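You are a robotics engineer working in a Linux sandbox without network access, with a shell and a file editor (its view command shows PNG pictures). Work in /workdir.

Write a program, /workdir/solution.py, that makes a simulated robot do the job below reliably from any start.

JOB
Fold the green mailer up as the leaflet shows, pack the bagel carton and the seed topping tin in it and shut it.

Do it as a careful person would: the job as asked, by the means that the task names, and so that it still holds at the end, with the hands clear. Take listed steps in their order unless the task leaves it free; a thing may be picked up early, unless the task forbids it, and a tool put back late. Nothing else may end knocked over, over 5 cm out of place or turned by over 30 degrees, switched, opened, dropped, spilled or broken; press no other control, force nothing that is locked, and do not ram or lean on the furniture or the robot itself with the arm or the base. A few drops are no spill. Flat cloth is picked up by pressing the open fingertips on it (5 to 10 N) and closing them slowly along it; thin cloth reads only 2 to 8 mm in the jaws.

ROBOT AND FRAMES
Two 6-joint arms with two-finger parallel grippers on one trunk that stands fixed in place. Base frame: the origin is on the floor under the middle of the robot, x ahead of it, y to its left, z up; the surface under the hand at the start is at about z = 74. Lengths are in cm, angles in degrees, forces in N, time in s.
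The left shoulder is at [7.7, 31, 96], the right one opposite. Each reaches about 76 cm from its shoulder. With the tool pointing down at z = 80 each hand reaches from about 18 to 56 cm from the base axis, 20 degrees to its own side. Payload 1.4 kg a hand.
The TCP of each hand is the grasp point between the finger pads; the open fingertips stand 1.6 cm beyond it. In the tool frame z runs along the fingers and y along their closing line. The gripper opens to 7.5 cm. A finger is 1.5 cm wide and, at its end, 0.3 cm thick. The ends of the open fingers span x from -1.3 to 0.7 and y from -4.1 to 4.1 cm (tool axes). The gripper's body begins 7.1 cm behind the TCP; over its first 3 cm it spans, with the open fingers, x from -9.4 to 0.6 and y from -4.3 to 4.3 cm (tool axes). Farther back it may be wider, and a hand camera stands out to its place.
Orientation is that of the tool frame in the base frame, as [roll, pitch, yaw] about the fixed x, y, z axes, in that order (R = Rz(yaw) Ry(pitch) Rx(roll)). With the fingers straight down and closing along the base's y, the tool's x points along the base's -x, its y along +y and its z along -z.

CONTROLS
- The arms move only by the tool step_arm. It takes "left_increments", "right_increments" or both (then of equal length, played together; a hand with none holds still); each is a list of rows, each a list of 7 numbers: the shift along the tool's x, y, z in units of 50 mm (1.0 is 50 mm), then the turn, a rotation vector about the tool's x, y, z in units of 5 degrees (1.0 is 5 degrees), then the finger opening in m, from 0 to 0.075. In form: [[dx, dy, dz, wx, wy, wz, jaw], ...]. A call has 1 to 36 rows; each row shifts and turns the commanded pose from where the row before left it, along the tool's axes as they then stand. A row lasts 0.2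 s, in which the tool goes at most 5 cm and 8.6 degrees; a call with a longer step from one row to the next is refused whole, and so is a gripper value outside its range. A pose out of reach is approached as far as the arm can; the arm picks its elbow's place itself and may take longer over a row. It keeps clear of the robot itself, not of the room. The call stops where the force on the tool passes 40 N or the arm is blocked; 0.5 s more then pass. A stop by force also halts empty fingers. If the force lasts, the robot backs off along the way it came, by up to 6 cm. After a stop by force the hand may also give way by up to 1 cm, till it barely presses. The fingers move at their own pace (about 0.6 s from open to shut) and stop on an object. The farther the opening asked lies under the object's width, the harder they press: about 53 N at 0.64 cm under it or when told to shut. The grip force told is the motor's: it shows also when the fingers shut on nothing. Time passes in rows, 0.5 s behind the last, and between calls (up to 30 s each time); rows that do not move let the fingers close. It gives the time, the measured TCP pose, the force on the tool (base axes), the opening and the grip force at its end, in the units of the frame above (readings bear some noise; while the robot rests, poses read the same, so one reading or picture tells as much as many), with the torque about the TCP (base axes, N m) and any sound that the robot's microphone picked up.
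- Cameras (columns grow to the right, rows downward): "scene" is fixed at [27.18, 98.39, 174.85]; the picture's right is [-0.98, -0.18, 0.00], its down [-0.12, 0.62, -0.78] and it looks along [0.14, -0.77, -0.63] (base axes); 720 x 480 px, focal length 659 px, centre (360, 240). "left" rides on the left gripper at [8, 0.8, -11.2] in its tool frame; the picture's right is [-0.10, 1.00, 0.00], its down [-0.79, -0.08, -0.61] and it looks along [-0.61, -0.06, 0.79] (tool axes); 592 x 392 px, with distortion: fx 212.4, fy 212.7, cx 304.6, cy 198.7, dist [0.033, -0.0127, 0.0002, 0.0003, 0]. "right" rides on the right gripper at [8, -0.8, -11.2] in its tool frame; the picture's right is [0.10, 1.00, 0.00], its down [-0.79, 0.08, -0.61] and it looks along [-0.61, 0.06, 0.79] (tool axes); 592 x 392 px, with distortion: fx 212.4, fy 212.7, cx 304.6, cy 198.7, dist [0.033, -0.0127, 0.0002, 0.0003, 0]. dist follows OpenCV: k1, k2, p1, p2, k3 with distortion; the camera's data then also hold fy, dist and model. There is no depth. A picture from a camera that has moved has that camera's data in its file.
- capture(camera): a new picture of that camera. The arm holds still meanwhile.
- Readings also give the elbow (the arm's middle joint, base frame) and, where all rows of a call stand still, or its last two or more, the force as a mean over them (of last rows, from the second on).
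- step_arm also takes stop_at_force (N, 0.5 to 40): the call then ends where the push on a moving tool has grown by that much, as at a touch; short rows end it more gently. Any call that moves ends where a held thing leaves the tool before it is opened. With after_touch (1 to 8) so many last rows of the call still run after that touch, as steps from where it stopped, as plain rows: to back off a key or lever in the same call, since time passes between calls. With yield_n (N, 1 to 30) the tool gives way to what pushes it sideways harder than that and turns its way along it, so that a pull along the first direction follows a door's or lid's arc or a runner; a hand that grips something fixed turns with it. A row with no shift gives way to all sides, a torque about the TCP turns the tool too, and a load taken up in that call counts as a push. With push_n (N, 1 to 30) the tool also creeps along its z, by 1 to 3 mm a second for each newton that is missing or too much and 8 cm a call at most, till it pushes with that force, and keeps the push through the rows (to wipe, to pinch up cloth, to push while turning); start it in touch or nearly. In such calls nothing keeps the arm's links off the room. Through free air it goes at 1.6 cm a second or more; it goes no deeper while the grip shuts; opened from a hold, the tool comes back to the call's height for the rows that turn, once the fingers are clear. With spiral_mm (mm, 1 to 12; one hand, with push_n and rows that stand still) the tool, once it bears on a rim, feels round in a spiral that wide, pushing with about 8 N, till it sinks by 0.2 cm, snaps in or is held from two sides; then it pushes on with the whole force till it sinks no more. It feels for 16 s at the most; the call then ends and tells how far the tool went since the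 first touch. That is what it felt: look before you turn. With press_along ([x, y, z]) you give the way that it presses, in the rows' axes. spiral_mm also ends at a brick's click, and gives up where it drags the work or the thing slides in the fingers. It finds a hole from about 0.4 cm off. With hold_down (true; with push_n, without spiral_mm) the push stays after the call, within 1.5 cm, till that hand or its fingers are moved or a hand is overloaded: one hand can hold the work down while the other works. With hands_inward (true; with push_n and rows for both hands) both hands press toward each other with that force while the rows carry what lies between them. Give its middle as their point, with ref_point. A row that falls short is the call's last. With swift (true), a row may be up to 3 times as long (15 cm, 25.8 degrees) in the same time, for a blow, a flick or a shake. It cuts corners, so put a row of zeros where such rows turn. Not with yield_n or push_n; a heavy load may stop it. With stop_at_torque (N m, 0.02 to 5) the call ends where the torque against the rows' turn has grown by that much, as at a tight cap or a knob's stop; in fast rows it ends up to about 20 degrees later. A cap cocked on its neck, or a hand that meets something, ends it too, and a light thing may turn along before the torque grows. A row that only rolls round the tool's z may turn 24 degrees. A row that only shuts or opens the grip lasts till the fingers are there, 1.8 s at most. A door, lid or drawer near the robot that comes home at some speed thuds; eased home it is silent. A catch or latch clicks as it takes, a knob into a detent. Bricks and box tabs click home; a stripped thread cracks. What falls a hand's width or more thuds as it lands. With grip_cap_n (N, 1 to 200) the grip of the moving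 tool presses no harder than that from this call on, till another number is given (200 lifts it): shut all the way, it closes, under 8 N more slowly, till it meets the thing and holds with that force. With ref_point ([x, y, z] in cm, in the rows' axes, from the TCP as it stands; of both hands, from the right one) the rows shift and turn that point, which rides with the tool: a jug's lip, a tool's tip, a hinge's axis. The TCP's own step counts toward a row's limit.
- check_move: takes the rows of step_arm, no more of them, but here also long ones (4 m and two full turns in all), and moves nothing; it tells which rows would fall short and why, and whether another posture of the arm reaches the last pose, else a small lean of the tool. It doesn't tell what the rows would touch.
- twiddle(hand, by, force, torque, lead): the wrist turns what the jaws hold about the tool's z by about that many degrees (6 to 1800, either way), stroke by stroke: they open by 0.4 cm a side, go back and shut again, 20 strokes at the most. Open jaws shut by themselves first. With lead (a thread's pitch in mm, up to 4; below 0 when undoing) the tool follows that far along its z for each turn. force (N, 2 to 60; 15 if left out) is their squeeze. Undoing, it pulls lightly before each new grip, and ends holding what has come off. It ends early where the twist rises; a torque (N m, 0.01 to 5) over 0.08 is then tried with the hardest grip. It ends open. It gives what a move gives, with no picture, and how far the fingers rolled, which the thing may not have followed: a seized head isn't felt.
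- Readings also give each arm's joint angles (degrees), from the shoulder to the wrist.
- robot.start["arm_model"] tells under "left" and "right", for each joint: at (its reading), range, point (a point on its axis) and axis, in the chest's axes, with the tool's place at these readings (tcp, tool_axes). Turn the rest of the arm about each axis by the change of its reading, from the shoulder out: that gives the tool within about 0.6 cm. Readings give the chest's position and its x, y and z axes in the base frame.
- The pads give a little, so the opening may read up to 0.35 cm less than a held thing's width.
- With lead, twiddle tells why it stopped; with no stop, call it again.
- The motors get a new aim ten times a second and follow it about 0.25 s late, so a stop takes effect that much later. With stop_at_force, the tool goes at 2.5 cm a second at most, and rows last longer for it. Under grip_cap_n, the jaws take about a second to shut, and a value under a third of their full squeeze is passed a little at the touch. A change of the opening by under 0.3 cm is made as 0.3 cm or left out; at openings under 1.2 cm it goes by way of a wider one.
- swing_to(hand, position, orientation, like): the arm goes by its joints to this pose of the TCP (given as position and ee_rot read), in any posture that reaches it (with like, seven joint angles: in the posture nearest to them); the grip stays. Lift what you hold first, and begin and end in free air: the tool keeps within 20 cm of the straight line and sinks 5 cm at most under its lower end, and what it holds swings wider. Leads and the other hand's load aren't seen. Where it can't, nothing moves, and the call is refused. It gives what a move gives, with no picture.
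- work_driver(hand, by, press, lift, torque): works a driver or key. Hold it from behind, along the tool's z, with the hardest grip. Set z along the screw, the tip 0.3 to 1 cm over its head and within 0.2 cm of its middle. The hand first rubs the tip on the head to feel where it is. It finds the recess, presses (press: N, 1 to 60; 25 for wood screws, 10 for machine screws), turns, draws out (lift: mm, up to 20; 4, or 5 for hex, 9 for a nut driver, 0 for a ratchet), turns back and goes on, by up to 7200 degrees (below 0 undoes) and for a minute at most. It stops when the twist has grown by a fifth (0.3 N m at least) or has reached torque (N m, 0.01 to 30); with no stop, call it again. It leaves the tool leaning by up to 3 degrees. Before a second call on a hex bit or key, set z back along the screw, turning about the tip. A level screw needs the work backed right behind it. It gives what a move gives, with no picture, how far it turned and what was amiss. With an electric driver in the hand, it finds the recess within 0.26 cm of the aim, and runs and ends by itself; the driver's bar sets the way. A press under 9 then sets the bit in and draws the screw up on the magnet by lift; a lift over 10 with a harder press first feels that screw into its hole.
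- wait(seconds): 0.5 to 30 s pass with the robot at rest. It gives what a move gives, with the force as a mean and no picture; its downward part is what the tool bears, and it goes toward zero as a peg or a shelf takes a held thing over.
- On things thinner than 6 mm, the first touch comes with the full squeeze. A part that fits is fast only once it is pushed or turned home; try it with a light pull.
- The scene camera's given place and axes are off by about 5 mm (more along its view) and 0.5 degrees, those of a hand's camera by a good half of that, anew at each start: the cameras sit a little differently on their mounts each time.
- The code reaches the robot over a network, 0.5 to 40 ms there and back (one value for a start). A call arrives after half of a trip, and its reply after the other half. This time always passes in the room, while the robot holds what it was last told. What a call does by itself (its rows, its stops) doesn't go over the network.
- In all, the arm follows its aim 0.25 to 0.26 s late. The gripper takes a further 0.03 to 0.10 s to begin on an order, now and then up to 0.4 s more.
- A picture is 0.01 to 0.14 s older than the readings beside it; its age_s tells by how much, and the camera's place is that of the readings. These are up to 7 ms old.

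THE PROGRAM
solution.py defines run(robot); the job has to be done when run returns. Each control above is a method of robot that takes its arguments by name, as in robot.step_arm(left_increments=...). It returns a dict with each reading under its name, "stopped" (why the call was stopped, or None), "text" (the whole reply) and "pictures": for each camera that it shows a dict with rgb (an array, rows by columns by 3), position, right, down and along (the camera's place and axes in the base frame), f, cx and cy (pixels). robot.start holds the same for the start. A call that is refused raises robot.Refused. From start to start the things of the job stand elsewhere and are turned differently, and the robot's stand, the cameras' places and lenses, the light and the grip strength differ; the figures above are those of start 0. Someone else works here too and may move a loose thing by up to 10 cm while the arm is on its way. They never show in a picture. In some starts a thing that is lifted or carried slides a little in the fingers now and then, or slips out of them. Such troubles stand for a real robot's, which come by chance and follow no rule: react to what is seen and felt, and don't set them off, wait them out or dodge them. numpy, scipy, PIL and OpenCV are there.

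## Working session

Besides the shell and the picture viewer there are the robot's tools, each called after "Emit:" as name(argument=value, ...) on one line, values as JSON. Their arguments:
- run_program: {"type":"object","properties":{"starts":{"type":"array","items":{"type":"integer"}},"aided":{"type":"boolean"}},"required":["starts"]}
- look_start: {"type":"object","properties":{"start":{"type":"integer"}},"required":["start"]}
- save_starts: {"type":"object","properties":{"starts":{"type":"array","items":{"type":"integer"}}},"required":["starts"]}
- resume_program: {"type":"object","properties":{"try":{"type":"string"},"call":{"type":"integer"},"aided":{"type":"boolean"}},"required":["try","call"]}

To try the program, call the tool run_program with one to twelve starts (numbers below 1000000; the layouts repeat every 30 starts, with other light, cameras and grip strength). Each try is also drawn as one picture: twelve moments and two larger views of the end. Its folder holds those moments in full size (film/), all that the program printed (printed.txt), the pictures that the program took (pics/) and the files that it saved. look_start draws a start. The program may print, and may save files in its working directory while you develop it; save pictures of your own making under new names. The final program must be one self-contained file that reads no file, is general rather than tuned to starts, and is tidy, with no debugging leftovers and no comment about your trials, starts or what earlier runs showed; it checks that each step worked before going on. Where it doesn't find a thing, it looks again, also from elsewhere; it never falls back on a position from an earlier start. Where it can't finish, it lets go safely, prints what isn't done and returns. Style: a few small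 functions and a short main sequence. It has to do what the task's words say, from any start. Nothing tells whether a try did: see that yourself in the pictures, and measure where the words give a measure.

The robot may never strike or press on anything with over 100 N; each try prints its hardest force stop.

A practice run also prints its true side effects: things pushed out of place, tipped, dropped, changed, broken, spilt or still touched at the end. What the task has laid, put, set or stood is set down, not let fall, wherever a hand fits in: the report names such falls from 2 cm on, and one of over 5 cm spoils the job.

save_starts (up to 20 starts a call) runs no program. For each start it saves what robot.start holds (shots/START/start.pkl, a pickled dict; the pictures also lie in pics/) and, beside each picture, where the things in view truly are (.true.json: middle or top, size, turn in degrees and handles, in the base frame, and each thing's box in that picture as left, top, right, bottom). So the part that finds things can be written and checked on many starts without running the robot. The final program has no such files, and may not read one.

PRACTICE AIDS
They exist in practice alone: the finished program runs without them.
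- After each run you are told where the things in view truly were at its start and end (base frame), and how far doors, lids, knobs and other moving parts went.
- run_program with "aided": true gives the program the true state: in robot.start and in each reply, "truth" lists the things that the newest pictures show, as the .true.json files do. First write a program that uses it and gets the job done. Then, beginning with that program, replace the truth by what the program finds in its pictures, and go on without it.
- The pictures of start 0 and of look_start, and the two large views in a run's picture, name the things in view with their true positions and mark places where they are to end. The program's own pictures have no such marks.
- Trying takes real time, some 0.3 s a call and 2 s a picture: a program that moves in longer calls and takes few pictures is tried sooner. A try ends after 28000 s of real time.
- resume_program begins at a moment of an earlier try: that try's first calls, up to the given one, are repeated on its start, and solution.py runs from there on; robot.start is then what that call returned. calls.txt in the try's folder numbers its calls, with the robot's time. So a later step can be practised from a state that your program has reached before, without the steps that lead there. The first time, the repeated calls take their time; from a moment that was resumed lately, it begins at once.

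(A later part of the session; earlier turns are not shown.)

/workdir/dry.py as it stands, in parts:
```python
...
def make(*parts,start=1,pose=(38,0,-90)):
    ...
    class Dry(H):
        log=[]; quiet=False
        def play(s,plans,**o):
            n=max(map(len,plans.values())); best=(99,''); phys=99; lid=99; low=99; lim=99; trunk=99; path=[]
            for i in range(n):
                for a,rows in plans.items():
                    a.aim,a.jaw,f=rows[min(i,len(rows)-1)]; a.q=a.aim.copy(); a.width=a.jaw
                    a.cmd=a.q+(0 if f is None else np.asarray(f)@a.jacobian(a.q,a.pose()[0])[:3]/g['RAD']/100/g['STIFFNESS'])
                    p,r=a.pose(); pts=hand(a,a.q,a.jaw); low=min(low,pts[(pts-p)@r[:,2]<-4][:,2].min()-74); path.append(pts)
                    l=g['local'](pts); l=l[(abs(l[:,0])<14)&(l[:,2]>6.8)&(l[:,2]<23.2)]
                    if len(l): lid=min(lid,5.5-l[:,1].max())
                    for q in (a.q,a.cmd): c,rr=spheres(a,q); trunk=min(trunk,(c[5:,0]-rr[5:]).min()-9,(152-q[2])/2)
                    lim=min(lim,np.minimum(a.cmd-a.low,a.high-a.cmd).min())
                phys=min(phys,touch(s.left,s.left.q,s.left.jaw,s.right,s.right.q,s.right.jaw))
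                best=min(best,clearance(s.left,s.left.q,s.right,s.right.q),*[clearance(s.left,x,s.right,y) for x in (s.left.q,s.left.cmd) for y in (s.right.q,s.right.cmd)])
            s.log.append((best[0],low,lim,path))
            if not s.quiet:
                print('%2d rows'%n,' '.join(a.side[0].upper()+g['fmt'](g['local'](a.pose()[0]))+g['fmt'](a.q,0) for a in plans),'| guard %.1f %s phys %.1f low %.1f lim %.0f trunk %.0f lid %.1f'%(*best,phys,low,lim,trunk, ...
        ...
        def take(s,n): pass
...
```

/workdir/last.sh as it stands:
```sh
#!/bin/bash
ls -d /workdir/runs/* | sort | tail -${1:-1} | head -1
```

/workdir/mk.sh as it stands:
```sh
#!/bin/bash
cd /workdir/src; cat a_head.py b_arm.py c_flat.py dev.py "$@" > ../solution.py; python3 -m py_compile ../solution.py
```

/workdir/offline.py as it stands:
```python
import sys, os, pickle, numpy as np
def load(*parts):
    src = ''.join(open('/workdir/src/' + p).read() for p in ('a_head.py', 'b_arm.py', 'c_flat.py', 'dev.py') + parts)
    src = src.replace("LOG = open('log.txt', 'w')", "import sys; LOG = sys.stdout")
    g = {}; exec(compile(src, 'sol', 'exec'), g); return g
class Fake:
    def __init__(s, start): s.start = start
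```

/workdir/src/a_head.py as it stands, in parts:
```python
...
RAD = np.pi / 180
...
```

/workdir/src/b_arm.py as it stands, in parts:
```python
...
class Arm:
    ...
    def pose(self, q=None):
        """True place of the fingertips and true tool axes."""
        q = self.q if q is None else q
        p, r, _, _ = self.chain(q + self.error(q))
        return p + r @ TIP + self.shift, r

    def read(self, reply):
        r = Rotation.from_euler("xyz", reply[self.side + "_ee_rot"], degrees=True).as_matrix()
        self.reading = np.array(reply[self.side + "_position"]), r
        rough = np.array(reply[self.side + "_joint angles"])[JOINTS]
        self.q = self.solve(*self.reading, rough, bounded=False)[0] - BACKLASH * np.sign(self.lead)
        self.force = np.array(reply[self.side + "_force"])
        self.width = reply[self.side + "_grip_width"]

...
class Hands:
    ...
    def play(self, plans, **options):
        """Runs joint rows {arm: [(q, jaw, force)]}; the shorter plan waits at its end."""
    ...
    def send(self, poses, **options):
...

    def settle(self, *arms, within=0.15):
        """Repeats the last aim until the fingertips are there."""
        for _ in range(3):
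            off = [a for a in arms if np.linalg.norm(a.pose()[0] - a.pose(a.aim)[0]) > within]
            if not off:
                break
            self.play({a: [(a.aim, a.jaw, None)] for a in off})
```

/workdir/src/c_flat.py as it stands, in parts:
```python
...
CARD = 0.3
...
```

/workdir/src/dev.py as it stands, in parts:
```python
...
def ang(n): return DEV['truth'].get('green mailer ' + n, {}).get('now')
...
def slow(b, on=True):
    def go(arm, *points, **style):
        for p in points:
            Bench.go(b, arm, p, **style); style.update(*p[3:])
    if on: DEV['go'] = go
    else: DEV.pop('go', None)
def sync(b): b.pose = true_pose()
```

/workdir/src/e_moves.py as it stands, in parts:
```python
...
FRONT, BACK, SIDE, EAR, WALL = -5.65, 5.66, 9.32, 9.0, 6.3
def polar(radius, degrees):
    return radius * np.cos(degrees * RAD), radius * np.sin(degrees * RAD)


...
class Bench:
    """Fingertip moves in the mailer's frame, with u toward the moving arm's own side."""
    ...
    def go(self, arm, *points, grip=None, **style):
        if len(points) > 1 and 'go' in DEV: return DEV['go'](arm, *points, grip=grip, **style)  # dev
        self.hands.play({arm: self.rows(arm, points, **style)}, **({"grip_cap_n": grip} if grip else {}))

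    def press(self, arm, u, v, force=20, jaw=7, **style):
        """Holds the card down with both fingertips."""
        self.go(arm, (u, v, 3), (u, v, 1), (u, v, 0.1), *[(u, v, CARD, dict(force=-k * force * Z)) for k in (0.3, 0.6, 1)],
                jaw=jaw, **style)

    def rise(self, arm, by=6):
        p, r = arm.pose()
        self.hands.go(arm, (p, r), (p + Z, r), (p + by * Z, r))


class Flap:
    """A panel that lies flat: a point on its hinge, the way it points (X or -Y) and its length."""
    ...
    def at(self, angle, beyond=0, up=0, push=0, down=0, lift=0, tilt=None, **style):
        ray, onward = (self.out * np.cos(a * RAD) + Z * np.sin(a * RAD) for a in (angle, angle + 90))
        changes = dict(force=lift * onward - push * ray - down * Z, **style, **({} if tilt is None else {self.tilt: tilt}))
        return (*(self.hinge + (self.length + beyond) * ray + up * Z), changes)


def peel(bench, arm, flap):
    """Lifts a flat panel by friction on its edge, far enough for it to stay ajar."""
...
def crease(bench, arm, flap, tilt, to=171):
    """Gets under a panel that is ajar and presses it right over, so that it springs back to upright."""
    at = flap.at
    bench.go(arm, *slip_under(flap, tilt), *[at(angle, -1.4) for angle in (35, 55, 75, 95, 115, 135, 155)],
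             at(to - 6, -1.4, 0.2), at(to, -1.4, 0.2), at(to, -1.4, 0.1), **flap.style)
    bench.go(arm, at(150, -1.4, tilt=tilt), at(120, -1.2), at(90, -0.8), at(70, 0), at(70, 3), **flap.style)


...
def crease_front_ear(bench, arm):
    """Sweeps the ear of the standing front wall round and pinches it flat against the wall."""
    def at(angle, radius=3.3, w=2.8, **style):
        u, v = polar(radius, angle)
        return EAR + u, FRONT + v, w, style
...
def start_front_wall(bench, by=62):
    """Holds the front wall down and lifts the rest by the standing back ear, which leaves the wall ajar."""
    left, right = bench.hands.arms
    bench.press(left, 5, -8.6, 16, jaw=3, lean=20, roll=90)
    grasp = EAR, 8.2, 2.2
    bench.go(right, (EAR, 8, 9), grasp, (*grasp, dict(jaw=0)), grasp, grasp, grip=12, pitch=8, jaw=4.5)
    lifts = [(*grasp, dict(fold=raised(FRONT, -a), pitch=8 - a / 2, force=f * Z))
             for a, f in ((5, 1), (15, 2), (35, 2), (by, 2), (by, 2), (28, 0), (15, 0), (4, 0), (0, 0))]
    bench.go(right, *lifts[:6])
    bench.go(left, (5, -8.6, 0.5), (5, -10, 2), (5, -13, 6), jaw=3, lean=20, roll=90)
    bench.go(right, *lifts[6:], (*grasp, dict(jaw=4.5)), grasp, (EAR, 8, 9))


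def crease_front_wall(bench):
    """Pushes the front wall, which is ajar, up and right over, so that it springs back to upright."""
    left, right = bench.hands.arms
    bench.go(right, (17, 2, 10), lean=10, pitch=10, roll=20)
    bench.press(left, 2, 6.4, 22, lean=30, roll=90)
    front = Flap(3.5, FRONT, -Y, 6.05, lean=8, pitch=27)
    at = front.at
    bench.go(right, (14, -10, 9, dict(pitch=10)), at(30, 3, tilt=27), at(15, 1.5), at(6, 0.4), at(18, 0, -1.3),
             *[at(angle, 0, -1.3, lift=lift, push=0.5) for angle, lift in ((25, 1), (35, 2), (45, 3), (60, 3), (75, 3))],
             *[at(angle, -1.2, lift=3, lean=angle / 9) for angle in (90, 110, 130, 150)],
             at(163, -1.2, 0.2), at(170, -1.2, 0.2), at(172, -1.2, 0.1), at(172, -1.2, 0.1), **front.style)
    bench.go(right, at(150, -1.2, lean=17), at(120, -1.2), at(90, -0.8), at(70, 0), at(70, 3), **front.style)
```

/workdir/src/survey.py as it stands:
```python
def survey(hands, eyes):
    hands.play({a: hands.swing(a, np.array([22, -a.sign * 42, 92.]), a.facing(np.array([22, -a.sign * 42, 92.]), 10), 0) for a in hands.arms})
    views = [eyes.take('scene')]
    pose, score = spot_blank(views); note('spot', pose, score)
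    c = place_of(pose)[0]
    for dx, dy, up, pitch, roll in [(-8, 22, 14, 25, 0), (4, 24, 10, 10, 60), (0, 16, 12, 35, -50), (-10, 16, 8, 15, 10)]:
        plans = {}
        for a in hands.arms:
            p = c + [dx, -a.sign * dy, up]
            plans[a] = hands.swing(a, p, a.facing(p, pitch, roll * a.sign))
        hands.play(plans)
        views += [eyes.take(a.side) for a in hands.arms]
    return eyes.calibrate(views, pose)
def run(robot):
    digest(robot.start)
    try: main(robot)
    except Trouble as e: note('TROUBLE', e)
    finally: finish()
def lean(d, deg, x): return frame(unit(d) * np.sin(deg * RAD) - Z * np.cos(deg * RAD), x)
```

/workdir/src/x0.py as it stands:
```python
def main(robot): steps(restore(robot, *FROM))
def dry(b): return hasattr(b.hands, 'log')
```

Emit:
resume_program(try="034_start1", call=75, aided=true)

```text
start 1: the program ran to its end; ended at 131 s after 26 calls; force stops 0; side effects: post box is still touched; post box back is still touched; picture: runs/035_start1/film.png
truly, at the start (base frame, cm): green mailer middle [37.5, -7.0, 74.1], turned -91.0 degrees; bagel carton middle [49.2, 28.5, 75.1], turned 33.0 degrees; green mailer inside top [37.9, -7.0, 74.3], turned -91.0 degrees; seed topping tin middle [47.7, -26.5, 74.8], turned -11.0 degrees; green mailer right inner wall middle [37.3, -26.4, 74.1], turned to 0.0 degrees (shut 90.0, open 0.0); green mailer right wall top middle [37.3, -23.0, 74.1], turned to 0.0 degrees (shut 90.0, open 0.0); green mailer right front ear middle [28.7, -18.4, 74.1], turned to -0.0 degrees (shut 90.0, open 0.0); green mailer left inner wall middle [37.7, 12.4, 74.1], turned to 0.0 degrees (shut 90.0, open 0.0); green mailer right outer wall middle [37.3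, -19.5, 74.1], turned to -0.0 degrees (shut 90.0, open 0.0); green mailer left wall top middle [37.7, 9.0, 74.1], turned to 0.0 degrees (shut 90.0, open 0.0); green mailer right back ear middle [46.0, -18.6, 74.1], turned to 0.0 degrees (shut 90.0, open 0.0)
truly, at the end (base frame, cm): green mailer middle [38.6, -2.1, 74.1], turned -90.0 degrees; bagel carton middle [49.2, 28.5, 75.1], turned 33.0 degrees; green mailer inside top [39.0, -2.1, 74.3], turned -90.0 degrees; seed topping tin middle [47.7, -26.5, 74.8], turned -11.0 degrees; green mailer back wall middle [47.4, -2.0, 74.1], turned to -0.0 degrees (shut 90.0, open 0.0); green mailer right front ear middle [32.8, -13.6, 77.2], turned to 0.4 degrees (shut 90.0, open 0.0); green mailer left back ear middle [47.1, 9.5, 74.2], turned to 1.0 degrees (shut 90.0, open 0.0); green mailer lid middle [56.0, -1.9, 74.2], turned to 0.1 degrees (shut 90.0, open 0.0); green mailer left outer wall middle [38.4, 10.4, 74.2], turned to 0.8 degrees (shut 90.0, open 0.0); green mailer right back ear middle [47.3, -11.2, 76.6], turned to 86.2 degrees (shut 90.0, open 0.0); green mailer right outer wall middle [38.7, -14.6, 74.2], turned to 0.0 degrees (shut 90.0, open 0.0); green mailer front wall middle [32.6, -2.1, 77.3], turned to 85.3 degrees (shut 90.0, open 0.0); green mailer right wall top middle [38.7, -18.1, 74.2], turned to 1.3 degrees (shut 90.0, open 0.0); green mailer left lid wing middle [55.9, 8.6, 74.2], turned to 0.8 degrees (shut 90.0, open 0.0); green mailer left wall top middle [38.4, 13.9, 74.2], turned to -0.0 degrees (shut 90.0, open 0.0); green mailer right inner wall middle [38.7, -21.5, 74.2], turned to 0.0 degrees (shut 90.0, open 0.0)
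truly, parts that move: green mailer right inner wall turns from 90 (shut) to 0 (open) degrees: 0 at the start, 0 to 0 on the way, 0 at the end; green mailer right wall top turns from 90 (shut) to 0 (open) degrees: 0 at the start, 0 to 2.7 on the way, 1.3 at the end; green mailer right front ear turns from 90 (shut) to 0 (open) degrees: -0 at the start, -70.5 to 12.9 on the way, 0.4 at the end; green mailer left inner wall turns from 90 (shut) to 0 (open) degrees: 0 at the start, 0 to 0 on the way, -0 at the end; green mailer right outer wall turns from 90 (shut) to 0 (open) degrees: -0 at the start, -3.3 to 0.1 on the way, 0 at the end; green mailer left wall top turns from 90 (shut) to 0 (open) degrees: 0 at the start, 0 to 0 on the way, -0 at the end; green mailer right back ear turns from 90 (shut) to 0 (open) degrees: 0 at the start, 0 to 89.6 on the way, 86.2 at the end; green mailer left outer wall turns from 90 (shut) to 0 (open) degrees: 0 at the start, 0 to 0.9 on the way, 0.8 at the end
```

```bash
cd /workdir && cat $(./last.sh)/log.txt | cut -c1-200
```

```text
76  R(10.0 -9.5 8.9) e(-0.0 -0.0 -0.1) F(0 -5 0) j0.0   
77  R(10.0 -9.6 2.7) e(-0.0 -0.1 -0.1) F(-1 1 4) j0.0   
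78  R(10.6 -8.8 2.7) e(-0.0 -0.3 -0.1) F(0 -4 1) j0.0 rfe=-22  
79  R(11.5 -8.0 2.8) e(-0.1 -0.3 -0.0) F(1 -6 2) j0.0 rfe=-12  
80  R(12.0 -8.1 2.8) e(-0.1 -0.3 -0.1) F(-2 2 -2) j2.0 fw=86 rfe=-2  
81  R(12.2 -8.1 3.0) e(-0.2 -0.4 0.0) F(-2 1 -2) j4.0 fw=92 rfe=3  
82  R(12.2 -8.4 3.0) e(-0.0 -0.4 -0.1) F(-1 3 -1) j7.0 fw=99 rfe=12  
83  R(12.1 -8.3 3.1) e(0.4 -1.3 0.0) F(5 -4 5) j7.0 fw=101 rfe=13  
84  R(11.6 -8.0 2.9) e(0.8 -1.7 -0.2) F(5 -8 4) j7.0 M(38.4 -1.9 -91 tilt1) fw=107 row=-2 rwt=2  
85  R(11.0 -8.1 2.7) e(1.2 -2.2 -0.3) F(5 -3 3) j7.0 fw=110 row=-3  
86  R(10.0 -8.4 2.6) e(1.4 -2.5 -0.4) F(6 -5 4) j7.0 rfe=12  
87  R(8.9 -8.6 2.6) e(1.4 -2.3 -0.4) F(5 -4 5) j7.0 fw=111  
88  R(7.8 -8.9 2.5) e(1.2 -1.9 -0.6) F(1 4 -2) j7.0   
89  R(7.4 -8.2 2.4) e(1.1 -1.7 -0.5) F(3 -1 1) j5.0 fw=108 rfe=11 row=-2  
90  R(7.0 -7.7 2.4) e(1.0 -1.7 -0.5) F(3 -4 1) j4.0 fw=110  
91  R(6.7 -7.4 2.4) e(0.9 -1.5 -0.5) F(4 -8 3) j2.7 M(38.4 -1.9 -91) fw=106  
92  R(6.6 -7.2 2.4) e(0.8 -1.5 -0.5) F(5 -8 4) j1.4 fw=102  
93  R(6.5 -6.9 2.4) e(0.7 -1.2 -0.4) F(-1 3 -2) j1.0   
94  R(6.4 -6.9 2.4) e(0.7 -1.2 -0.4) F(1 -1 -2) j1.0   
95  R(6.5 -7.3 2.5) e(0.5 -1.3 -0.4) F(-0 2 -1) j3.0 fw=108 rfe=10 row=-2 rwt=2  
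96  R(6.8 -7.9 2.9) e(-0.3 -1.8 -0.2) F(-3 -0 -1) j6.0 M(38.4 -1.9 -91 tilt1) fw=116 lfe=-33 row=-3 rwt=3  
97  R(8.5 -7.5 3.0) e(-0.7 -2.1 0.0) F(-2 -7 0) j6.0 M(38.5 -2.1 -90 tilt1) fw=112 row=-2 rwt=2  
98  R(10.1 -7.4 3.2) e(-0.7 -1.6 0.2) F(-3 4 -2) j6.0 M(38.5 -2.1 -90) fw=109  
99  R(10.3 -5.8 9.4) e(-0.5 -0.0 0.2) F(-1 1 -2) j6.0 M(38.6 -2.1 -90) fw=86  
```

```bash
cd /workdir && cat >> src/e_moves.py <<'EOF'


def hold_front_wall(bench, arm):
    """Pinches the standing front wall and presses it down on the table."""
    grasp = 5, FRONT - 0.4, 3.8
    bench.go(arm, (5, FRONT - 0.4, 10), grasp, (*grasp, dict(jaw=0)), grasp, grasp, (*grasp, dict(force=-6 * Z)), (*grasp, dict(force=-12 * Z)),
             lean=30, pitch=6, roll=90, jaw=4, grip=200)
EOF
cat > src/x1.py <<'EOF'
FROM = '034_start1', 75
def steps(b):
    hands = b.hands; L, R = hands.arms
    if dry(b): b.press(L, 2, 6.4, 22, lean=30, roll=90); b.go(R, (3.5, -8.7, 8.5), lean=8, pitch=27, roll=90)
    b.go(R, (11, -9.5, 10), lean=30, roll=90)
    b.rise(L, 9); hold_front_wall(b, L)
    slow(b)
    crease_front_ear(b, R)
    if not dry(b): b.eyes.take('right'); b.eyes.take('scene')
EOF
python3 dry.py e_moves.py,x0.py,x1.py 36,0,-90 | cut -c1-170 | awk 'NR<7 || NR%3==0'; ./mk.sh e_moves.py survey.py x0.py x1.py
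```

```text
14 rows L(-2.0 6.4 0.3)(32 45 96 22 65 -54) | guard 17.2 body/body phys 16.4 low 3.9 lim 46 trunk 13 lid -6.6
 9 rows R(3.5 -8.7 8.5)(66 16 125 20 111 -26) | guard 8.0 j4/body phys 7.9 low 11.8 lim 43 trunk 3 lid 5.4
 5 rows R(11.0 -9.5 10.0)(34 -2 138 26 65 -52) | guard 8.9 j4/body phys 9.4 low 12.4 lim 35 trunk 4 lid 10.5
 4 rows L(-2.0 6.4 9.3)(32 35 90 38 65 -54) | guard 10.6 body/body phys 7.5 low 4.1 lim 48 trunk 26 lid -6.6
11 rows L(-5.0 -6.1 3.8)(42 17 135 2 73 -42) | guard 7.3 body/body phys 5.3 low 7.3 lim 36 trunk 7 lid -2.0
 1 rows R(10.0 -9.5 9.0)(31 3 137 25 58 -56) | guard 8.8 body/body phys 7.4 low 11.9 lim 36 trunk 8 lid 9.6
 1 rows R(11.5 -7.8 2.8)(26 16 139 12 56 -62) | guard 9.2 body/body phys 7.6 low 5.7 lim 34 trunk 6 lid 7.9
 1 rows R(12.3 -8.0 3.0)(25 15 140 13 56 -63) | guard 9.9 body/body phys 8.3 low 6.0 lim 33 trunk 6 lid 7.1
 1 rows R(9.8 -5.9 3.0)(28 20 133 14 57 -60) | guard 7.5 body/body phys 5.9 low 6.0 lim 40 trunk 9 lid 5.0
 1 rows R(6.7 -7.0 3.0)(34 20 133 10 58 -53) | guard 4.3 body/body phys 2.9 low 6.0 lim 40 trunk 9 lid 6.1
 1 rows R(5.8 -5.8 2.9)(34 23 129 10 58 -53) | guard 3.8 body/body phys 2.0 low 5.8 lim 44 trunk 11 lid 6.0
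 1 rows R(5.7 -5.7 2.8)(34 23 129 11 58 -53) | guard 3.8 body/body phys 1.9 low 5.8 lim 44 trunk 11 lid 5.8
 1 rows R(9.2 -5.3 3.0)(28 21 132 14 57 -59) | guard 7.1 body/body phys 5.3 low 6.0 lim 41 trunk 10 lid 4.9
```

Emit:
resume_program(try="034_start1", call=75, aided=true)

```text
start 1: the program ran to its end; ended at 136 s after 29 calls; force stops 0; side effects: post box front is still touched; picture: runs/036_start1/film.png
truly, at the start (base frame, cm): green mailer middle [37.5, -7.0, 74.1], turned -91.0 degrees; bagel carton middle [49.2, 28.5, 75.1], turned 33.0 degrees; green mailer inside top [37.9, -7.0, 74.3], turned -91.0 degrees; seed topping tin middle [47.7, -26.5, 74.8], turned -11.0 degrees; green mailer right inner wall middle [37.3, -26.4, 74.1], turned to 0.0 degrees (shut 90.0, open 0.0); green mailer right wall top middle [37.3, -23.0, 74.1], turned to 0.0 degrees (shut 90.0, open 0.0); green mailer right front ear middle [28.7, -18.4, 74.1], turned to -0.0 degrees (shut 90.0, open 0.0); green mailer left inner wall middle [37.7, 12.4, 74.1], turned to 0.0 degrees (shut 90.0, open 0.0); green mailer right outer wall middle [37.3, -19.5, 74.1], turned to -0.0 degrees (shut 90.0, open 0.0); green mailer left wall top middle [37.7, 9.0, 74.1], turned to 0.0 degrees (shut 90.0, open 0.0); green mailer right back ear middle [46.0, -18.6, 74.1], turned to 0.0 degrees (shut 90.0, open 0.0)
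truly, at the end (base frame, cm): green mailer middle [38.5, -1.6, 74.2], turned -87.0 degrees; bagel carton middle [49.2, 28.5, 75.1], turned 33.0 degrees; green mailer inside top [38.9, -1.5, 74.3], turned -87.0 degrees; seed topping tin middle [47.7, -26.5, 74.8], turned -11.0 degrees; green mailer left front ear middle [30.7, 9.2, 77.0], turned to -33.0 degrees (shut 90.0, open 0.0); green mailer front wall middle [32.6, -1.8, 77.3], turned to 84.7 degrees (shut 90.0, open 0.0); green mailer right front ear middle [35.4, -10.4, 77.4], turned to 96.4 degrees (shut 90.0, open 0.0); green mailer left outer wall middle [37.9, 10.9, 74.2], turned to 0.1 degrees (shut 90.0, open 0.0); green mailer right outer wall middle [39.1, -14.0, 74.2], turned to 0.0 degrees (shut 90.0, open 0.0); green mailer left wall top middle [37.8, 14.4, 74.2], turned to 0.0 degrees (shut 90.0, open 0.0); green mailer right wall top middle [39.2, -17.5, 74.2], turned to 0.0 degrees (shut 90.0, open 0.0); green mailer right inner wall middle [39.4, -20.9, 74.2], turned to 0.0 degrees (shut 90.0, open 0.0); green mailer left inner wall middle [37.6, 17.8, 74.2], turned to 0.0 degrees (shut 90.0, open 0.0); green mailer left back ear middle [46.6, 10.3, 74.2], turned to 0.1 degrees (shut 90.0, open 0.0); green mailer back wall middle [47.3, -1.2, 74.2], turned to -0.0 degrees (shut 90.0, open 0.0); green mailer right back ear middle [47.6, -10.3, 76.7], turned to 86.1 degrees (shut 90.0, open 0.0)
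truly, parts that move: green mailer right inner wall turns from 90 (shut) to 0 (open) degrees: 0 at the start, 0 to 0 on the way, 0 at the end; green mailer right wall top turns from 90 (shut) to 0 (open) degrees: 0 at the start, 0 to 0 on the way, 0 at the end; green mailer right front ear turns from 90 (shut) to 0 (open) degrees: -0 at the start, -33 to 172 on the way, 96.4 at the end; green mailer left inner wall turns from 90 (shut) to 0 (open) degrees: 0 at the start, 0 to 0 on the way, 0 at the end; green mailer right outer wall turns from 90 (shut) to 0 (open) degrees: -0 at the start, -0 to -0 on the way, 0 at the end; green mailer left wall top turns from 90 (shut) to 0 (open) degrees: 0 at the start, 0 to 0 on the way, 0 at the end; green mailer right back ear turns from 90 (shut) to 0 (open) degrees: 0 at the start, 0 to 86.2 on the way, 86.1 at the end; green mailer back wall turns from 90 (shut) to 0 (open) degrees: -0 at the start, -0 to -0 on the way, -0 at the end
```

```bash
cd /workdir && cat $(./last.sh)/log.txt | cut -c1-200
```

```text
76  R(11.0 -9.3 10.0) e(-0.0 0.2 -0.0) F(1 -5 -0) j0.0   
77  L(-2.3 5.9 9.2) e(0.0 0.1 0.2) F(2 2 -1) j7.0   
78  L(-5.2 -6.4 3.4) e(-0.2 -0.3 -0.4) F(-0 1 11) j0.2 M(38.5 -1.6 -88)  
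79  R(10.1 -9.7 8.9) e(0.1 -0.2 -0.1) F(1 -2 2) j0.0   
80  R(9.9 -9.5 2.9) e(-0.1 -0.0 0.1) F(-1 1 3) j0.0   
81  R(10.5 -8.7 2.7) e(-0.1 -0.2 -0.1) F(-1 -2 1) j0.0   
82  R(11.4 -7.9 2.7) e(-0.2 -0.2 -0.1) F(-0 -2 1) j0.0 rfe=-22  
83  R(12.0 -8.2 2.7) e(-0.1 -0.5 -0.2) F(-2 3 -2) j2.0 rfe=-13  
84  R(12.2 -8.2 2.9) e(-0.2 -0.5 -0.1) F(-1 -1 -1) j4.0 rfe=2  
85  R(12.3 -8.4 3.0) e(-0.0 -0.4 -0.0) F(-0 3 -1) j7.0 M(38.5 -1.6 -87) rfe=28  
86  R(11.6 -7.5 3.1) e(-0.1 -0.5 0.0) F(3 -7 3) j7.0 rfe=51  
87  R(10.8 -6.7 3.0) e(-0.1 -0.5 -0.1) F(2 -5 2) j7.0 rfe=72  
88  R(10.1 -6.4 2.9) e(0.3 -0.5 -0.2) F(3 -5 2) j7.0 rfe=87  
89  R(9.1 -6.4 2.8) e(0.5 -0.5 -0.2) F(3 -4 1) j7.0 rfe=105  
90  R(8.1 -6.2 2.9) e(0.5 0.1 -0.2) F(3 1 -4) j7.0 rfe=122  
91  R(7.0 -6.9 2.8) e(0.3 0.1 -0.3) F(1 6 -2) j7.0 rfe=146  
92  R(6.5 -6.1 2.8) e(0.3 0.4 -0.1) F(0 4 -0) j5.5 rfe=150  
93  R(6.3 -5.7 2.8) e(0.3 0.3 -0.1) F(3 -4 0) j4.3 rfe=155  
94  R(5.8 -5.2 2.9) e(0.0 0.6 0.0) F(3 -4 1) j2.9 rfe=159  
95  R(5.8 -5.3 2.8) e(0.1 0.5 -0.0) F(0 2 -2) j1.7 rfe=168  
96  R(5.8 -5.2 2.8) e(0.1 0.5 0.0) F(-1 5 0) j1.1 fw=85 rfe=172  
97  R(5.8 -5.2 2.8) e(0.1 0.5 -0.0) F(1 2 -0) j1.0 fw=86  
98  R(6.0 -5.6 2.8) e(0.1 0.4 -0.1) F(-1 5 -2) j3.0 fw=85 rfe=163  
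99  R(7.1 -5.8 2.9) e(0.0 0.3 -0.1) F(-2 2 -1) j6.0 rfe=138  
100  R(9.3 -5.3 2.9) e(0.1 0.1 -0.1) F(-1 2 -3) j6.0 rfe=99  
101  R(10.8 -5.8 2.9) e(0.0 0.0 -0.1) F(-3 4 -2) j6.0 rfe=96  
102  R(10.7 -5.7 9.2) e(-0.1 0.1 -0.0) F(1 -1 -4) j6.0   
```

```bash
cd /workdir && cat >> src/e_moves.py <<'EOF'


def aside(bench, arm, by=5, **style):
    """Lifts the hand clear and takes it out to its own side."""
    bench.rise(arm, by)
    bench.go(arm, (20, -2, 14), **dict(dict(lean=15, pitch=15, roll=60, jaw=4), **style))


def let_go(bench, arm, jaw=4):
    p, r = arm.pose()
    bench.hands.go(arm, (p, r), (p, r, jaw), (p, r), (p, r))


def back_ear(bench, arm, other):
    bench.go(other, (5, 2, 9), lean=30, roll=90, jaw=7)
    bench.press(other, 5, 2, 18, lean=30, roll=90)
    ear = Flap(EAR, 8.7, X, 4.95, pitch=10)
    bench.go(arm, (17, 8, 10), lean=10, pitch=10, jaw=7, finger=-1)
    bench.look(arm)
    for _ in range(4):
        peel(bench, arm, ear)
        if bench.angle(arm.side + ' back ear', 99) > 8:
            break
    crease(bench, arm, ear, 32)
    aside(bench, arm, 2)
    aside(bench, other, 8)


def back_grasp(angle, pitch, lift=0):
    """The fingertips on the back ear, about which it swivels as the back wall rises."""
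    v, w = polar(5.5, angle + 43)
    force = lift * np.array([0, *polar(1, angle + 133)])
    return EAR, BACK + v + 0.9 * np.sin(pitch * RAD), CARD / 2 + w - 0.9 * np.cos(pitch * RAD), dict(pitch=pitch, force=force)


def raise_back_wall(bench):
    left, right = bench.hands.arms
    bench.go(right, (3, 0, 10), lean=25, roll=90, jaw=6)
    bench.press(right, 3, 0.3, 20, lean=25, roll=90, jaw=6)
    bench.go(left, (EAR + 2, 8, 11), (EAR, 8.5, 8), back_grasp(0, 15), pitch=15, jaw=4)
    bench.go(left, *[back_grasp(0, 15)] * 4, grip=8)
    bench.go(left, *[back_grasp(a, 15 + 0.3 * a, min(4.5, 1.5 + a / 6)) for a in (5, 15, 25, 40, 55, 70, 80, 87, 87)])
EOF
python3 - <<'EOF'
s=open('/workdir/src/x0.py').read()
if 'def look' not in s:
    s+='''def look(b, *arms):
    if dry(b): return
    for a in arms: b.eyes.take(a.side)
    if not arms: b.eyes.take('scene')
    sync(b)
Bench.look = look
Bench.angle = lambda b, name, default=0: default if dry(b) else ang(name)
'''
open('/workdir/src/x0.py','w').write(s)
EOF
cat > src/x1.py <<'EOF'
FROM = '018_start1', 'front'
def steps(b):
    hands = b.hands; L, R = hands.arms
    aside(b, L); aside(b, R)
    back_ear(b, L, R); back_ear(b, R, L)
    b.look()
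    start_front_wall(b); b.look()
    crease_front_wall(b)
    for arm, other in ((R, L), (L, R)):
        aside(b, arm, 2); b.rise(other, 9); b.look()
        hold_front_wall(b, other); b.look()
        crease_front_ear(b, arm)
        let_go(b, other)
        aside(b, other, 6)
    aside(b, L, 2); b.look()
    raise_back_wall(b)
    b.look(L, R)
EOF
python3 dry.py e_moves.py,x0.py,x1.py 38.3,-2,-91 | cut -c1-150 | awk '{p=0; for(i=1;i<=NF;i++){ if($i=="phys" && $(i+1)<2.5)p=1; if($i=="guard" && $(i+1)<2)p=1; if($i=="trunk" && $(i+1)<2)p=1; if($i=="lim" && $(i+1)<10)p=1}; if(p||NR>47)print NR": "$0}'; ./mk.sh e_moves.py survey.py x0.py x1.py
```

```text
34: 30 rows R(3.5 -0.9 0.8)(47 31 128 -9 99 -41) | guard 3.9 body/body phys 1.5 low 3.9 lim 35 trunk 1 lid -2.6
35:  5 rows R(3.5 -8.7 8.5)(58 9 135 8 105 -30) | guard 4.3 body/body phys 2.2 low 5.6 lim 37 trunk 4 lid 6.8
41:  6 rows R(5.7 -5.7 2.8)(29 25 126 14 57 -57) | guard 3.8 body/body phys 1.9 low 5.8 lim 44 trunk 12 lid 5.8
42:  6 rows R(10.8 -5.8 9.2)(21 12 125 34 56 -67) | guard 3.9 body/body phys 2.1 low 5.9 lim 43 trunk 11 lid 4.9
48:  4 rows R(10.8 -5.8 18.2)(21 4 112 55 56 -67) | guard 20.0 body/body phys 18.5 low 12.2 lim 31 trunk 13 lid 5.4
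49: 10 rows R(5.0 -6.1 3.8)(37 18 133 4 71 -47) | guard 14.1 body/body phys 12.2 low 7.3 lim 37 trunk 8 lid 6.7
50: 19 rows L(-6.7 -7.0 3.0)(34 25 125 13 58 -53) | guard 4.3 body/body phys 2.9 low 5.7 lim 39 trunk 9 lid 4.4
51:  6 rows L(-5.7 -5.7 2.8)(34 28 120 14 58 -53) | guard 3.8 body/body phys 1.9 low 5.8 lim 50 trunk 15 lid 5.8
52:  6 rows L(-10.8 -5.8 9.2)(27 16 121 32 56 -62) | guard 3.9 body/body phys 2.1 low 5.9 lim 47 trunk 13 lid 4.9
53:  4 rows R(5.0 -6.1 3.8)(37 18 133 4 71 -47) | guard 10.1 body/body phys 8.2 low 7.3 lim 40 trunk 9 lid 8.0
54:  4 rows R(5.0 -6.1 9.8)(37 8 128 19 71 -47) | guard 8.5 body/body phys 6.9 low 7.3 lim 39 trunk 9 lid 8.0
55:  5 rows R(20.0 -2.0 14.0)(15 1 123 37 80 -41) | guard 11.3 body/body phys 9.0 low 14.2 lim 45 trunk 12 lid 2.4
56:  3 rows L(-10.8 -5.8 11.2)(27 13 118 36 56 -62) | guard 20.3 body/body phys 18.4 low 12.2 lim 50 trunk 16 lid 5.4
57:  6 rows L(-20.0 -2.0 14.0)(21 5 119 36 82 -36) | guard 21.6 body/body phys 19.8 low 15.2 lim 50 trunk 16 lid 2.9
58:  5 rows R(3.0 -0.0 10.0)(34 26 101 38 70 -53) | guard 11.5 body/body phys 9.5 low 14.0 lim 48 trunk 16 lid 0.1
59:  7 rows R(3.0 0.3 0.3)(33 38 108 19 70 -53) | guard 12.8 body/body phys 10.9 low 4.1 lim 55 trunk 19 lid 0.0
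60: 12 rows L(-9.0 9.9 3.0)(29 52 73 41 97 27) | guard 4.4 fing/body phys 2.6 low 7.4 lim 35 trunk 18 lid -11.9
61:  4 rows L(-9.0 9.9 3.0)(29 52 73 41 97 27) | guard 5.9 mot/j5 phys 2.6 low 7.4 lim 45 trunk 25 lid -11.9
62:  9 rows L(-9.0 2.7 3.7)(41 28 125 -6 115 32) | guard 2.8 j5b/j5 phys 1.7 low 5.2 lim 45 trunk 13 lid -11.3
```

```bash
cd /workdir && sed -i 's/bench.go(right, (3, 0, 10), lean=25, roll=90, jaw=6)/bench.go(right, (3.8, 0, 10), lean=25, roll=90, jaw=6)/; s/bench.press(right, 3, 0.3, 20/bench.press(right, 3.8, 0.3, 20/' src/e_moves.py && ./mk.sh e_moves.py survey.py x0.py x1.py
```

```text
(no output)
```

Emit:
resume_program(try="018_start1", call=28, aided=true)

```text
start 1: the program ran to its end; ended at 178 s after 73 calls; force stops 0; side effects: post box is still touched; post box left front ear is still touched; picture: runs/037_start1/film.png
truly, at the start (base frame, cm): green mailer middle [37.5, -7.0, 74.1], turned -91.0 degrees; bagel carton middle [49.2, 28.5, 75.1], turned 33.0 degrees; green mailer inside top [37.9, -7.0, 74.3], turned -91.0 degrees; seed topping tin middle [47.7, -26.5, 74.8], turned -11.0 degrees; green mailer right inner wall middle [37.3, -26.4, 74.1], turned to 0.0 degrees (shut 90.0, open 0.0); green mailer right wall top middle [37.3, -23.0, 74.1], turned to 0.0 degrees (shut 90.0, open 0.0); green mailer right front ear middle [28.7, -18.4, 74.1], turned to -0.0 degrees (shut 90.0, open 0.0); green mailer left inner wall middle [37.7, 12.4, 74.1], turned to 0.0 degrees (shut 90.0, open 0.0); green mailer right outer wall middle [37.3, -19.5, 74.1], turned to -0.0 degrees (shut 90.0, open 0.0); green mailer left wall top middle [37.7, 9.0, 74.1], turned to 0.0 degrees (shut 90.0, open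 0.0); green mailer right back ear middle [46.0, -18.6, 74.1], turned to 0.0 degrees (shut 90.0, open 0.0)
truly, at the end (base frame, cm): green mailer middle [40.6, -2.6, 74.1], turned -94.0 degrees; bagel carton middle [49.2, 28.5, 75.1], turned 33.0 degrees; green mailer inside top [41.0, -2.7, 74.3], turned -94.0 degrees; green mailer left front ear middle [37.3, 6.4, 77.7], turned to 94.2 degrees (shut 90.0, open 0.0); green mailer left outer wall middle [41.4, 9.8, 74.2], turned to 0.1 degrees (shut 90.0, open 0.0); green mailer right front ear middle [36.0, -11.8, 77.7], turned to 80.4 degrees (shut 90.0, open 0.0); green mailer left wall top middle [41.7, 13.3, 74.2], turned to 0.0 degrees (shut 90.0, open 0.0); green mailer front wall middle [34.2, -2.2, 77.2], turned to 76.5 degrees (shut 90.0, open 0.0); green mailer left back ear middle [49.9, 6.5, 76.6], turned to 73.6 degrees (shut 90.0, open 0.0); green mailer right outer wall middle [39.8, -15.1, 74.2], turned to 0.0 degrees (shut 90.0, open 0.0); green mailer right back ear middle [48.6, -12.4, 76.7], turned to 86.0 degrees (shut 90.0, open 0.0); green mailer back wall middle [49.4, -3.2, 74.2], turned to 0.3 degrees (shut 90.0, open 0.0); green mailer left inner wall middle [41.9, 16.7, 74.2], turned to -0.0 degrees (shut 90.0, open 0.0); green mailer right inner wall middle [39.3, -22.0, 74.2], turned to -0.0 degrees (shut 90.0, open 0.0); green mailer left lid wing middle [58.7, 6.7, 74.2], turned to 0.1 degrees (shut 90.0, open 0.0); green mailer lid middle [58.0, -3.8, 74.2], turned to -0.4 degrees (shut 90.0, open 0.0)
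truly, parts that move: green mailer right inner wall turns from 90 (shut) to 0 (open) degrees: 0 at the start, 0 to 0 on the way, -0 at the end; green mailer right wall top turns from 90 (shut) to 0 (open) degrees: 0 at the start, 0 to 0 on the way, -0 at the end; green mailer right front ear turns from 90 (shut) to 0 (open) degrees: -0 at the start, -15.3 to 151.6 on the way, 80.4 at the end; green mailer left inner wall turns from 90 (shut) to 0 (open) degrees: 0 at the start, 0 to 0 on the way, -0 at the end; green mailer right outer wall turns from 90 (shut) to 0 (open) degrees: -0 at the start, -0 to 0.1 on the way, 0 at the end; green mailer left wall top turns from 90 (shut) to 0 (open) degrees: 0 at the start, 0 to 0 on the way, 0 at the end; green mailer right back ear turns from 90 (shut) to 0 (open) degrees: 0 at the start, 0 to 169.6 on the way, 86 at the end; green mailer left back ear turns from 90 (shut) to 0 (open) degrees: 0 at the start, 0 to 144.8 on the way, 73.6 at the end
```

```bash
cd /workdir && cat $(./last.sh)/log.txt | cut -c1-200 | grep -v 'j[0-9.]* *$'
```

```text
38  L(-11.7 8.5 3.5) e(-0.1 -0.2 -0.3) F(5 10 -2) j7.0 lbe=8  
39  L(-6.1 9.6 1.1) e(-0.6 0.9 0.5) F(-4 -5 3) j0.0 M(38.8 -2.8 -96) lbe=145  
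40  L(-11.9 8.6 7.3) e(-0.2 -0.1 -0.2) F(2 -1 -3) j0.0 lbe=74  
50  R(11.7 8.7 3.6) e(0.2 0.0 -0.1) F(-4 7 -2) j7.0 rbe=11  
51  R(6.1 9.1 0.8) e(0.6 0.4 0.1) F(3 -5 2) j0.0 M(38.9 -2.6 -95) rbe=170  
52  R(11.8 8.6 7.3) e(0.1 -0.1 -0.2) F(-2 5 -3) j0.0 rbe=86  
56  L(-20.1 -2.2 13.8) e(-0.1 -0.2 -0.2) F(5 7 0) j4.0 rbe=86  
59  R(9.0 7.9 2.0) e(0.0 -0.3 -0.2) F(0 -1 1) j0.3 rbe=90  
60  R(9.3 4.8 8.1) e(0.3 -0.9 -0.3) F(4 -6 -1) j0.3 M(38.2 -2.7 -96 tilt27) bw=4 fw=27 low=2  
61  L(-5.1 -13.0 5.8) e(-0.0 -0.0 -0.2) F(3 4 -1) j3.0 M(38.1 -2.8 -95 tilt27) fw=26  
62  R(9.0 8.0 9.1) e(-0.0 0.0 0.1) F(3 -4 -3) j4.5 M(39.4 -2.7 -95) rbe=86  
64  R(16.7 2.1 10.1) e(-0.3 0.1 0.1) F(-3 7 -0) j2.7 lbe=73  
65  L(-2.4 5.9 -0.0) e(-0.4 -0.5 -0.3) F(0 -3 20) j7.0 M(39.4 -2.6 -95)  
66  R(3.5 -2.0 2.4) e(0.0 -1.2 1.6) F(6 -14 20) j0.0 fw=149 lfe=-34  
67  R(3.4 -8.6 8.4) e(-0.1 0.1 -0.1) F(2 1 -5) j0.0 fw=76 lfe=-15  
72  L(-5.1 -6.1 3.6) e(-0.1 0.0 -0.2) F(1 1 12) j0.2 M(40.0 -2.4 -91) fw=84 rfe=-15  
74  R(7.2 -6.9 2.8) e(0.6 0.1 -0.2) F(-0 7 -3) j7.0 M(40.3 -2.3 -90) rfe=141  
75  R(5.8 -5.5 2.8) e(0.1 0.2 -0.0) F(1 3 -1) j4.3 fw=83 rfe=152  
76  R(10.9 -5.9 9.2) e(0.1 -0.1 0.0) F(-1 -1 -3) j6.0 rfe=80  
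77  L(-5.2 -6.0 3.7) e(0.1 0.2 0.1) F(-1 1 2) j4.0 fw=76  
84  R(4.9 -6.0 3.6) e(-0.1 0.0 -0.2) F(1 -1 12) j0.2 M(40.4 -2.5 -93) fw=84  
86  L(-7.3 -6.9 2.6) e(-0.7 0.2 -0.5) F(-1 8 -2) j7.0 M(40.6 -2.6 -94)  
87  L(-6.3 -5.6 2.8) e(-0.5 0.1 0.0) F(-5 -6 2) j1.0 fw=85  
88  L(-10.8 -5.6 9.1) e(0.0 0.2 -0.1) F(1 0 -3) j6.0 fw=84  
89  R(4.6 -6.0 3.5) e(-0.4 -0.2 -0.2) F(1 -1 1) j4.0 fw=76  
95  R(3.7 -0.1 10.1) e(-0.1 -0.1 0.1) F(5 -7 -1) j6.0 lfe=90  
98  L(-9.0 9.8 3.2) e(-0.0 -0.1 0.2) F(2 3 1) j2.1 lbe=77  
99  L(-9.3 1.4 2.6) e(-0.3 -1.3 -1.0) F(2 6 2) j0.0 lbe=74 lfe=94  
```

```bash
cd /workdir && cat $(./last.sh)/log.txt | cut -c1-200 | awk '($1>=33 && $1<=41) || $1==49 || $1==58 || $1>=94'
```

```text
33  R(5.1 2.0 8.9) e(0.1 -0.0 -0.1) F(4 -7 0) j7.0   
34  R(5.3 2.0 0.3) e(0.3 -0.0 -0.0) F(-2 3 16) j7.0   
35  L(-13.6 8.1 10.6) e(-0.0 0.1 0.0) F(-2 -8 -1) j7.0   
37  L(-10.4 8.6 0.7) e(0.1 -0.1 0.1) F(-6 -6 1) j7.0   
38  L(-11.7 8.5 3.5) e(-0.1 -0.2 -0.3) F(5 10 -2) j7.0 lbe=8  
39  L(-6.1 9.6 1.1) e(-0.6 0.9 0.5) F(-4 -5 3) j0.0 M(38.8 -2.8 -96) lbe=145  
40  L(-11.9 8.6 7.3) e(-0.2 -0.1 -0.2) F(2 -1 -3) j0.0 lbe=74  
41  L(-12.1 8.5 9.1) e(-0.2 -0.1 -0.2) F(0 -3 -3) j0.0   
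49  R(10.5 8.7 0.6) e(0.0 0.1 0.0) F(7 -5 2) j7.0   
58  L(-5.1 -8.9 0.4) e(-0.1 -0.2 0.1) F(1 5 14) j3.0   
95  R(3.7 -0.1 10.1) e(-0.1 -0.1 0.1) F(5 -7 -1) j6.0 lfe=90  
96  R(4.1 -0.1 0.2) e(0.3 -0.4 -0.1) F(0 -4 17) j6.0   
97  L(-8.7 9.8 3.2) e(0.3 -0.1 0.1) F(-5 -12 2) j4.0   
98  L(-9.0 9.8 3.2) e(-0.0 -0.1 0.2) F(2 3 1) j2.1 lbe=77  
99  L(-9.3 1.4 2.6) e(-0.3 -1.3 -1.0) F(2 6 2) j0.0 lbe=74 lfe=94  
```

View /workdir/runs/037_start1/film.png

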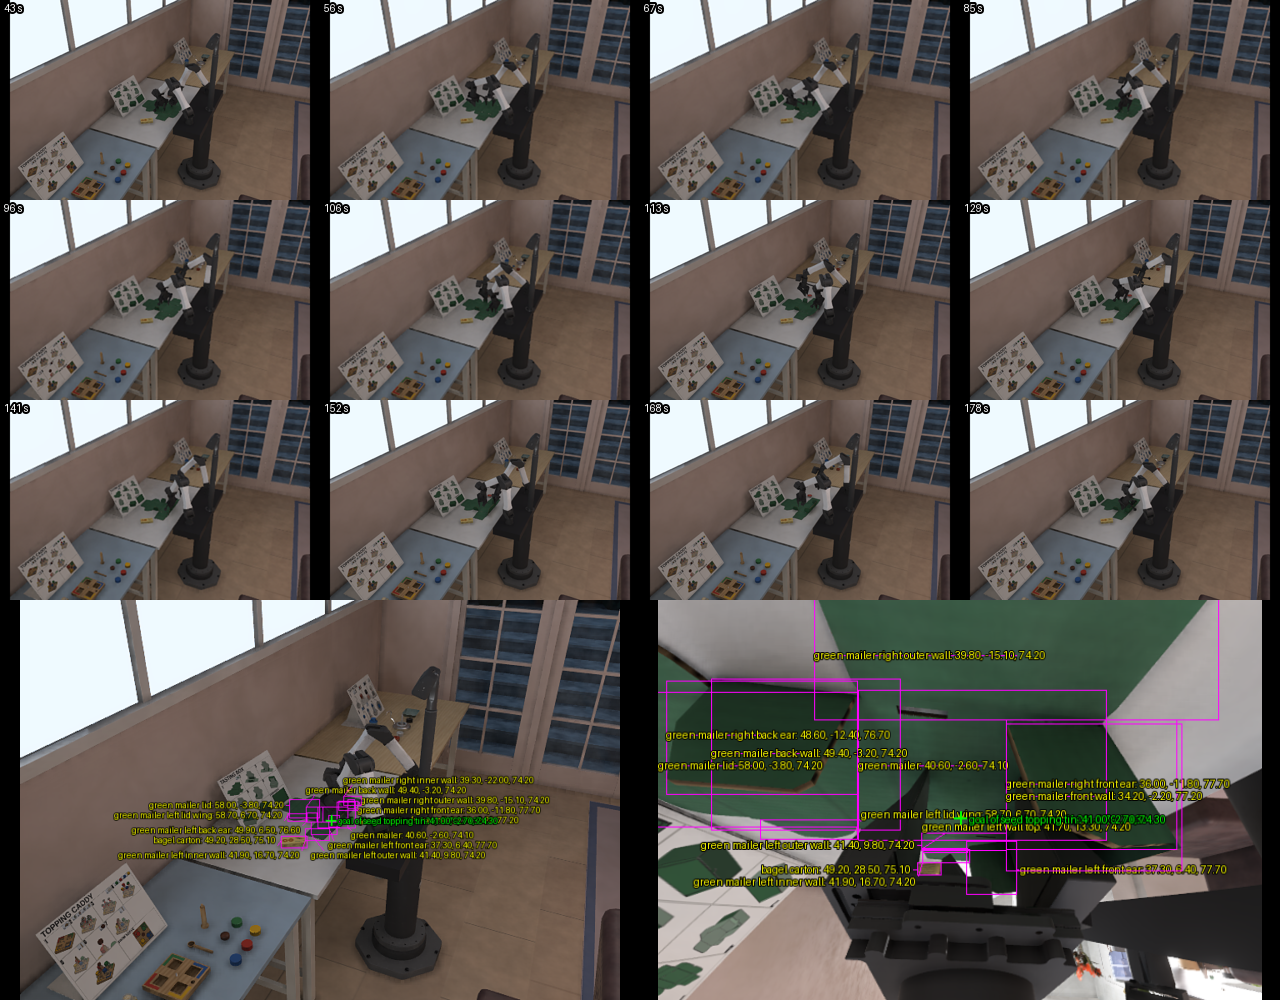

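```bash
cd /workdir && python3 - <<'EOF'
s=open('src/b_arm.py').read()
s=s.replace('''    def settle(self''','''    def grip(self, arm, jaw, cap=200):
        """Opens or shuts the fingers where they are and gives the opening that they came to."""
        arm.jaw, before = jaw, np.inf
        while abs(arm.width - before) > 0.1:
            before = arm.width
            self.send({arm: [(*arm.command, jaw)]}, grip_cap_n=cap)
            if arm.width < jaw + 0.5:
                break
        return arm.width

    def settle(self''')
open('src/b_arm.py','w').write(s)
s=open('src/e_moves.py').read()
s=s.replace("""    bench.go(right, (EAR, 8, 9), grasp, (*grasp, dict(jaw=0)), grasp, grasp, grip=12, pitch=8, jaw=4.5)
""","""    bench.go(right, (EAR, 8, 9), grasp, pitch=8, jaw=4.5)
    bench.hands.grip(right, 0, 12)
""").replace("""    bench.go(right, *lifts[6:], (*grasp, dict(jaw=4.5)), grasp, (EAR, 8, 9))""","""    bench.go(right, *lifts[6:])
    bench.hands.grip(right, 4)
    bench.rise(right)""")
s=s.replace("""    bench.go(left, *[back_grasp(0, 15)] * 4, grip=8)
""","""    bench.hands.grip(left, 0, 9)
""")
s=s.replace("""def let_go(bench, arm, jaw=4):
    p, r = arm.pose()
    bench.hands.go(arm, (p, r), (p, r, jaw), (p, r), (p, r))""","""def let_go(bench, arm, jaw=4):
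    bench.hands.go(arm, arm.pose())
    bench.hands.grip(arm, jaw)""")
i=s.index("    bench.go(right, at(150, -1.2, lean=17)"); j=s.index("\n",i)
s=s[:i]+'''    for _ in range(3):
        bench.go(right, at(150, -1.2, lean=17), at(120, -1.2), at(90, -0.8), at(70, 0), **front.style)
        if bench.angle('front wall', 99) > 83:
            break
        bench.go(right, *[at(angle, -1.2, lift=3, lean=angle / 9) for angle in (90, 110, 130, 150)],
                 at(163, -1.2, 0.2), *[at(170, -1.2, 0.2)] * 8, **front.style)
    bench.go(right, at(70, 3), **front.style)'''+s[j:]
open('src/e_moves.py','w').write(s)
s=open('dry.py').read()
s=s.replace("        def play(s,plans,**o):","        def grip(s,a,jaw,cap=200): a.jaw=a.width=jaw; return 0.25\n        def play(s,plans,**o):")
open('dry.py','w').write(s)
EOF
cat > src/x1.py <<'EOF'
FROM = '037_start1', 63
def steps(b):
    hands = b.hands; L, R = hands.arms
    hands.grip(R, 4)
    crease_front_wall(b)
    for arm, other in ((R, L), (L, R)):
        aside(b, arm, 2); b.rise(other, 9); b.look()
        hold_front_wall(b, other); b.look()
        crease_front_ear(b, arm)
        let_go(b, other)
        aside(b, other, 6)
    aside(b, L, 2); b.look()
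    slow(b)
    raise_back_wall(b)
    b.look(L, R)
EOF
./mk.sh e_moves.py survey.py x0.py x1.py
```

```text
(no output)
```

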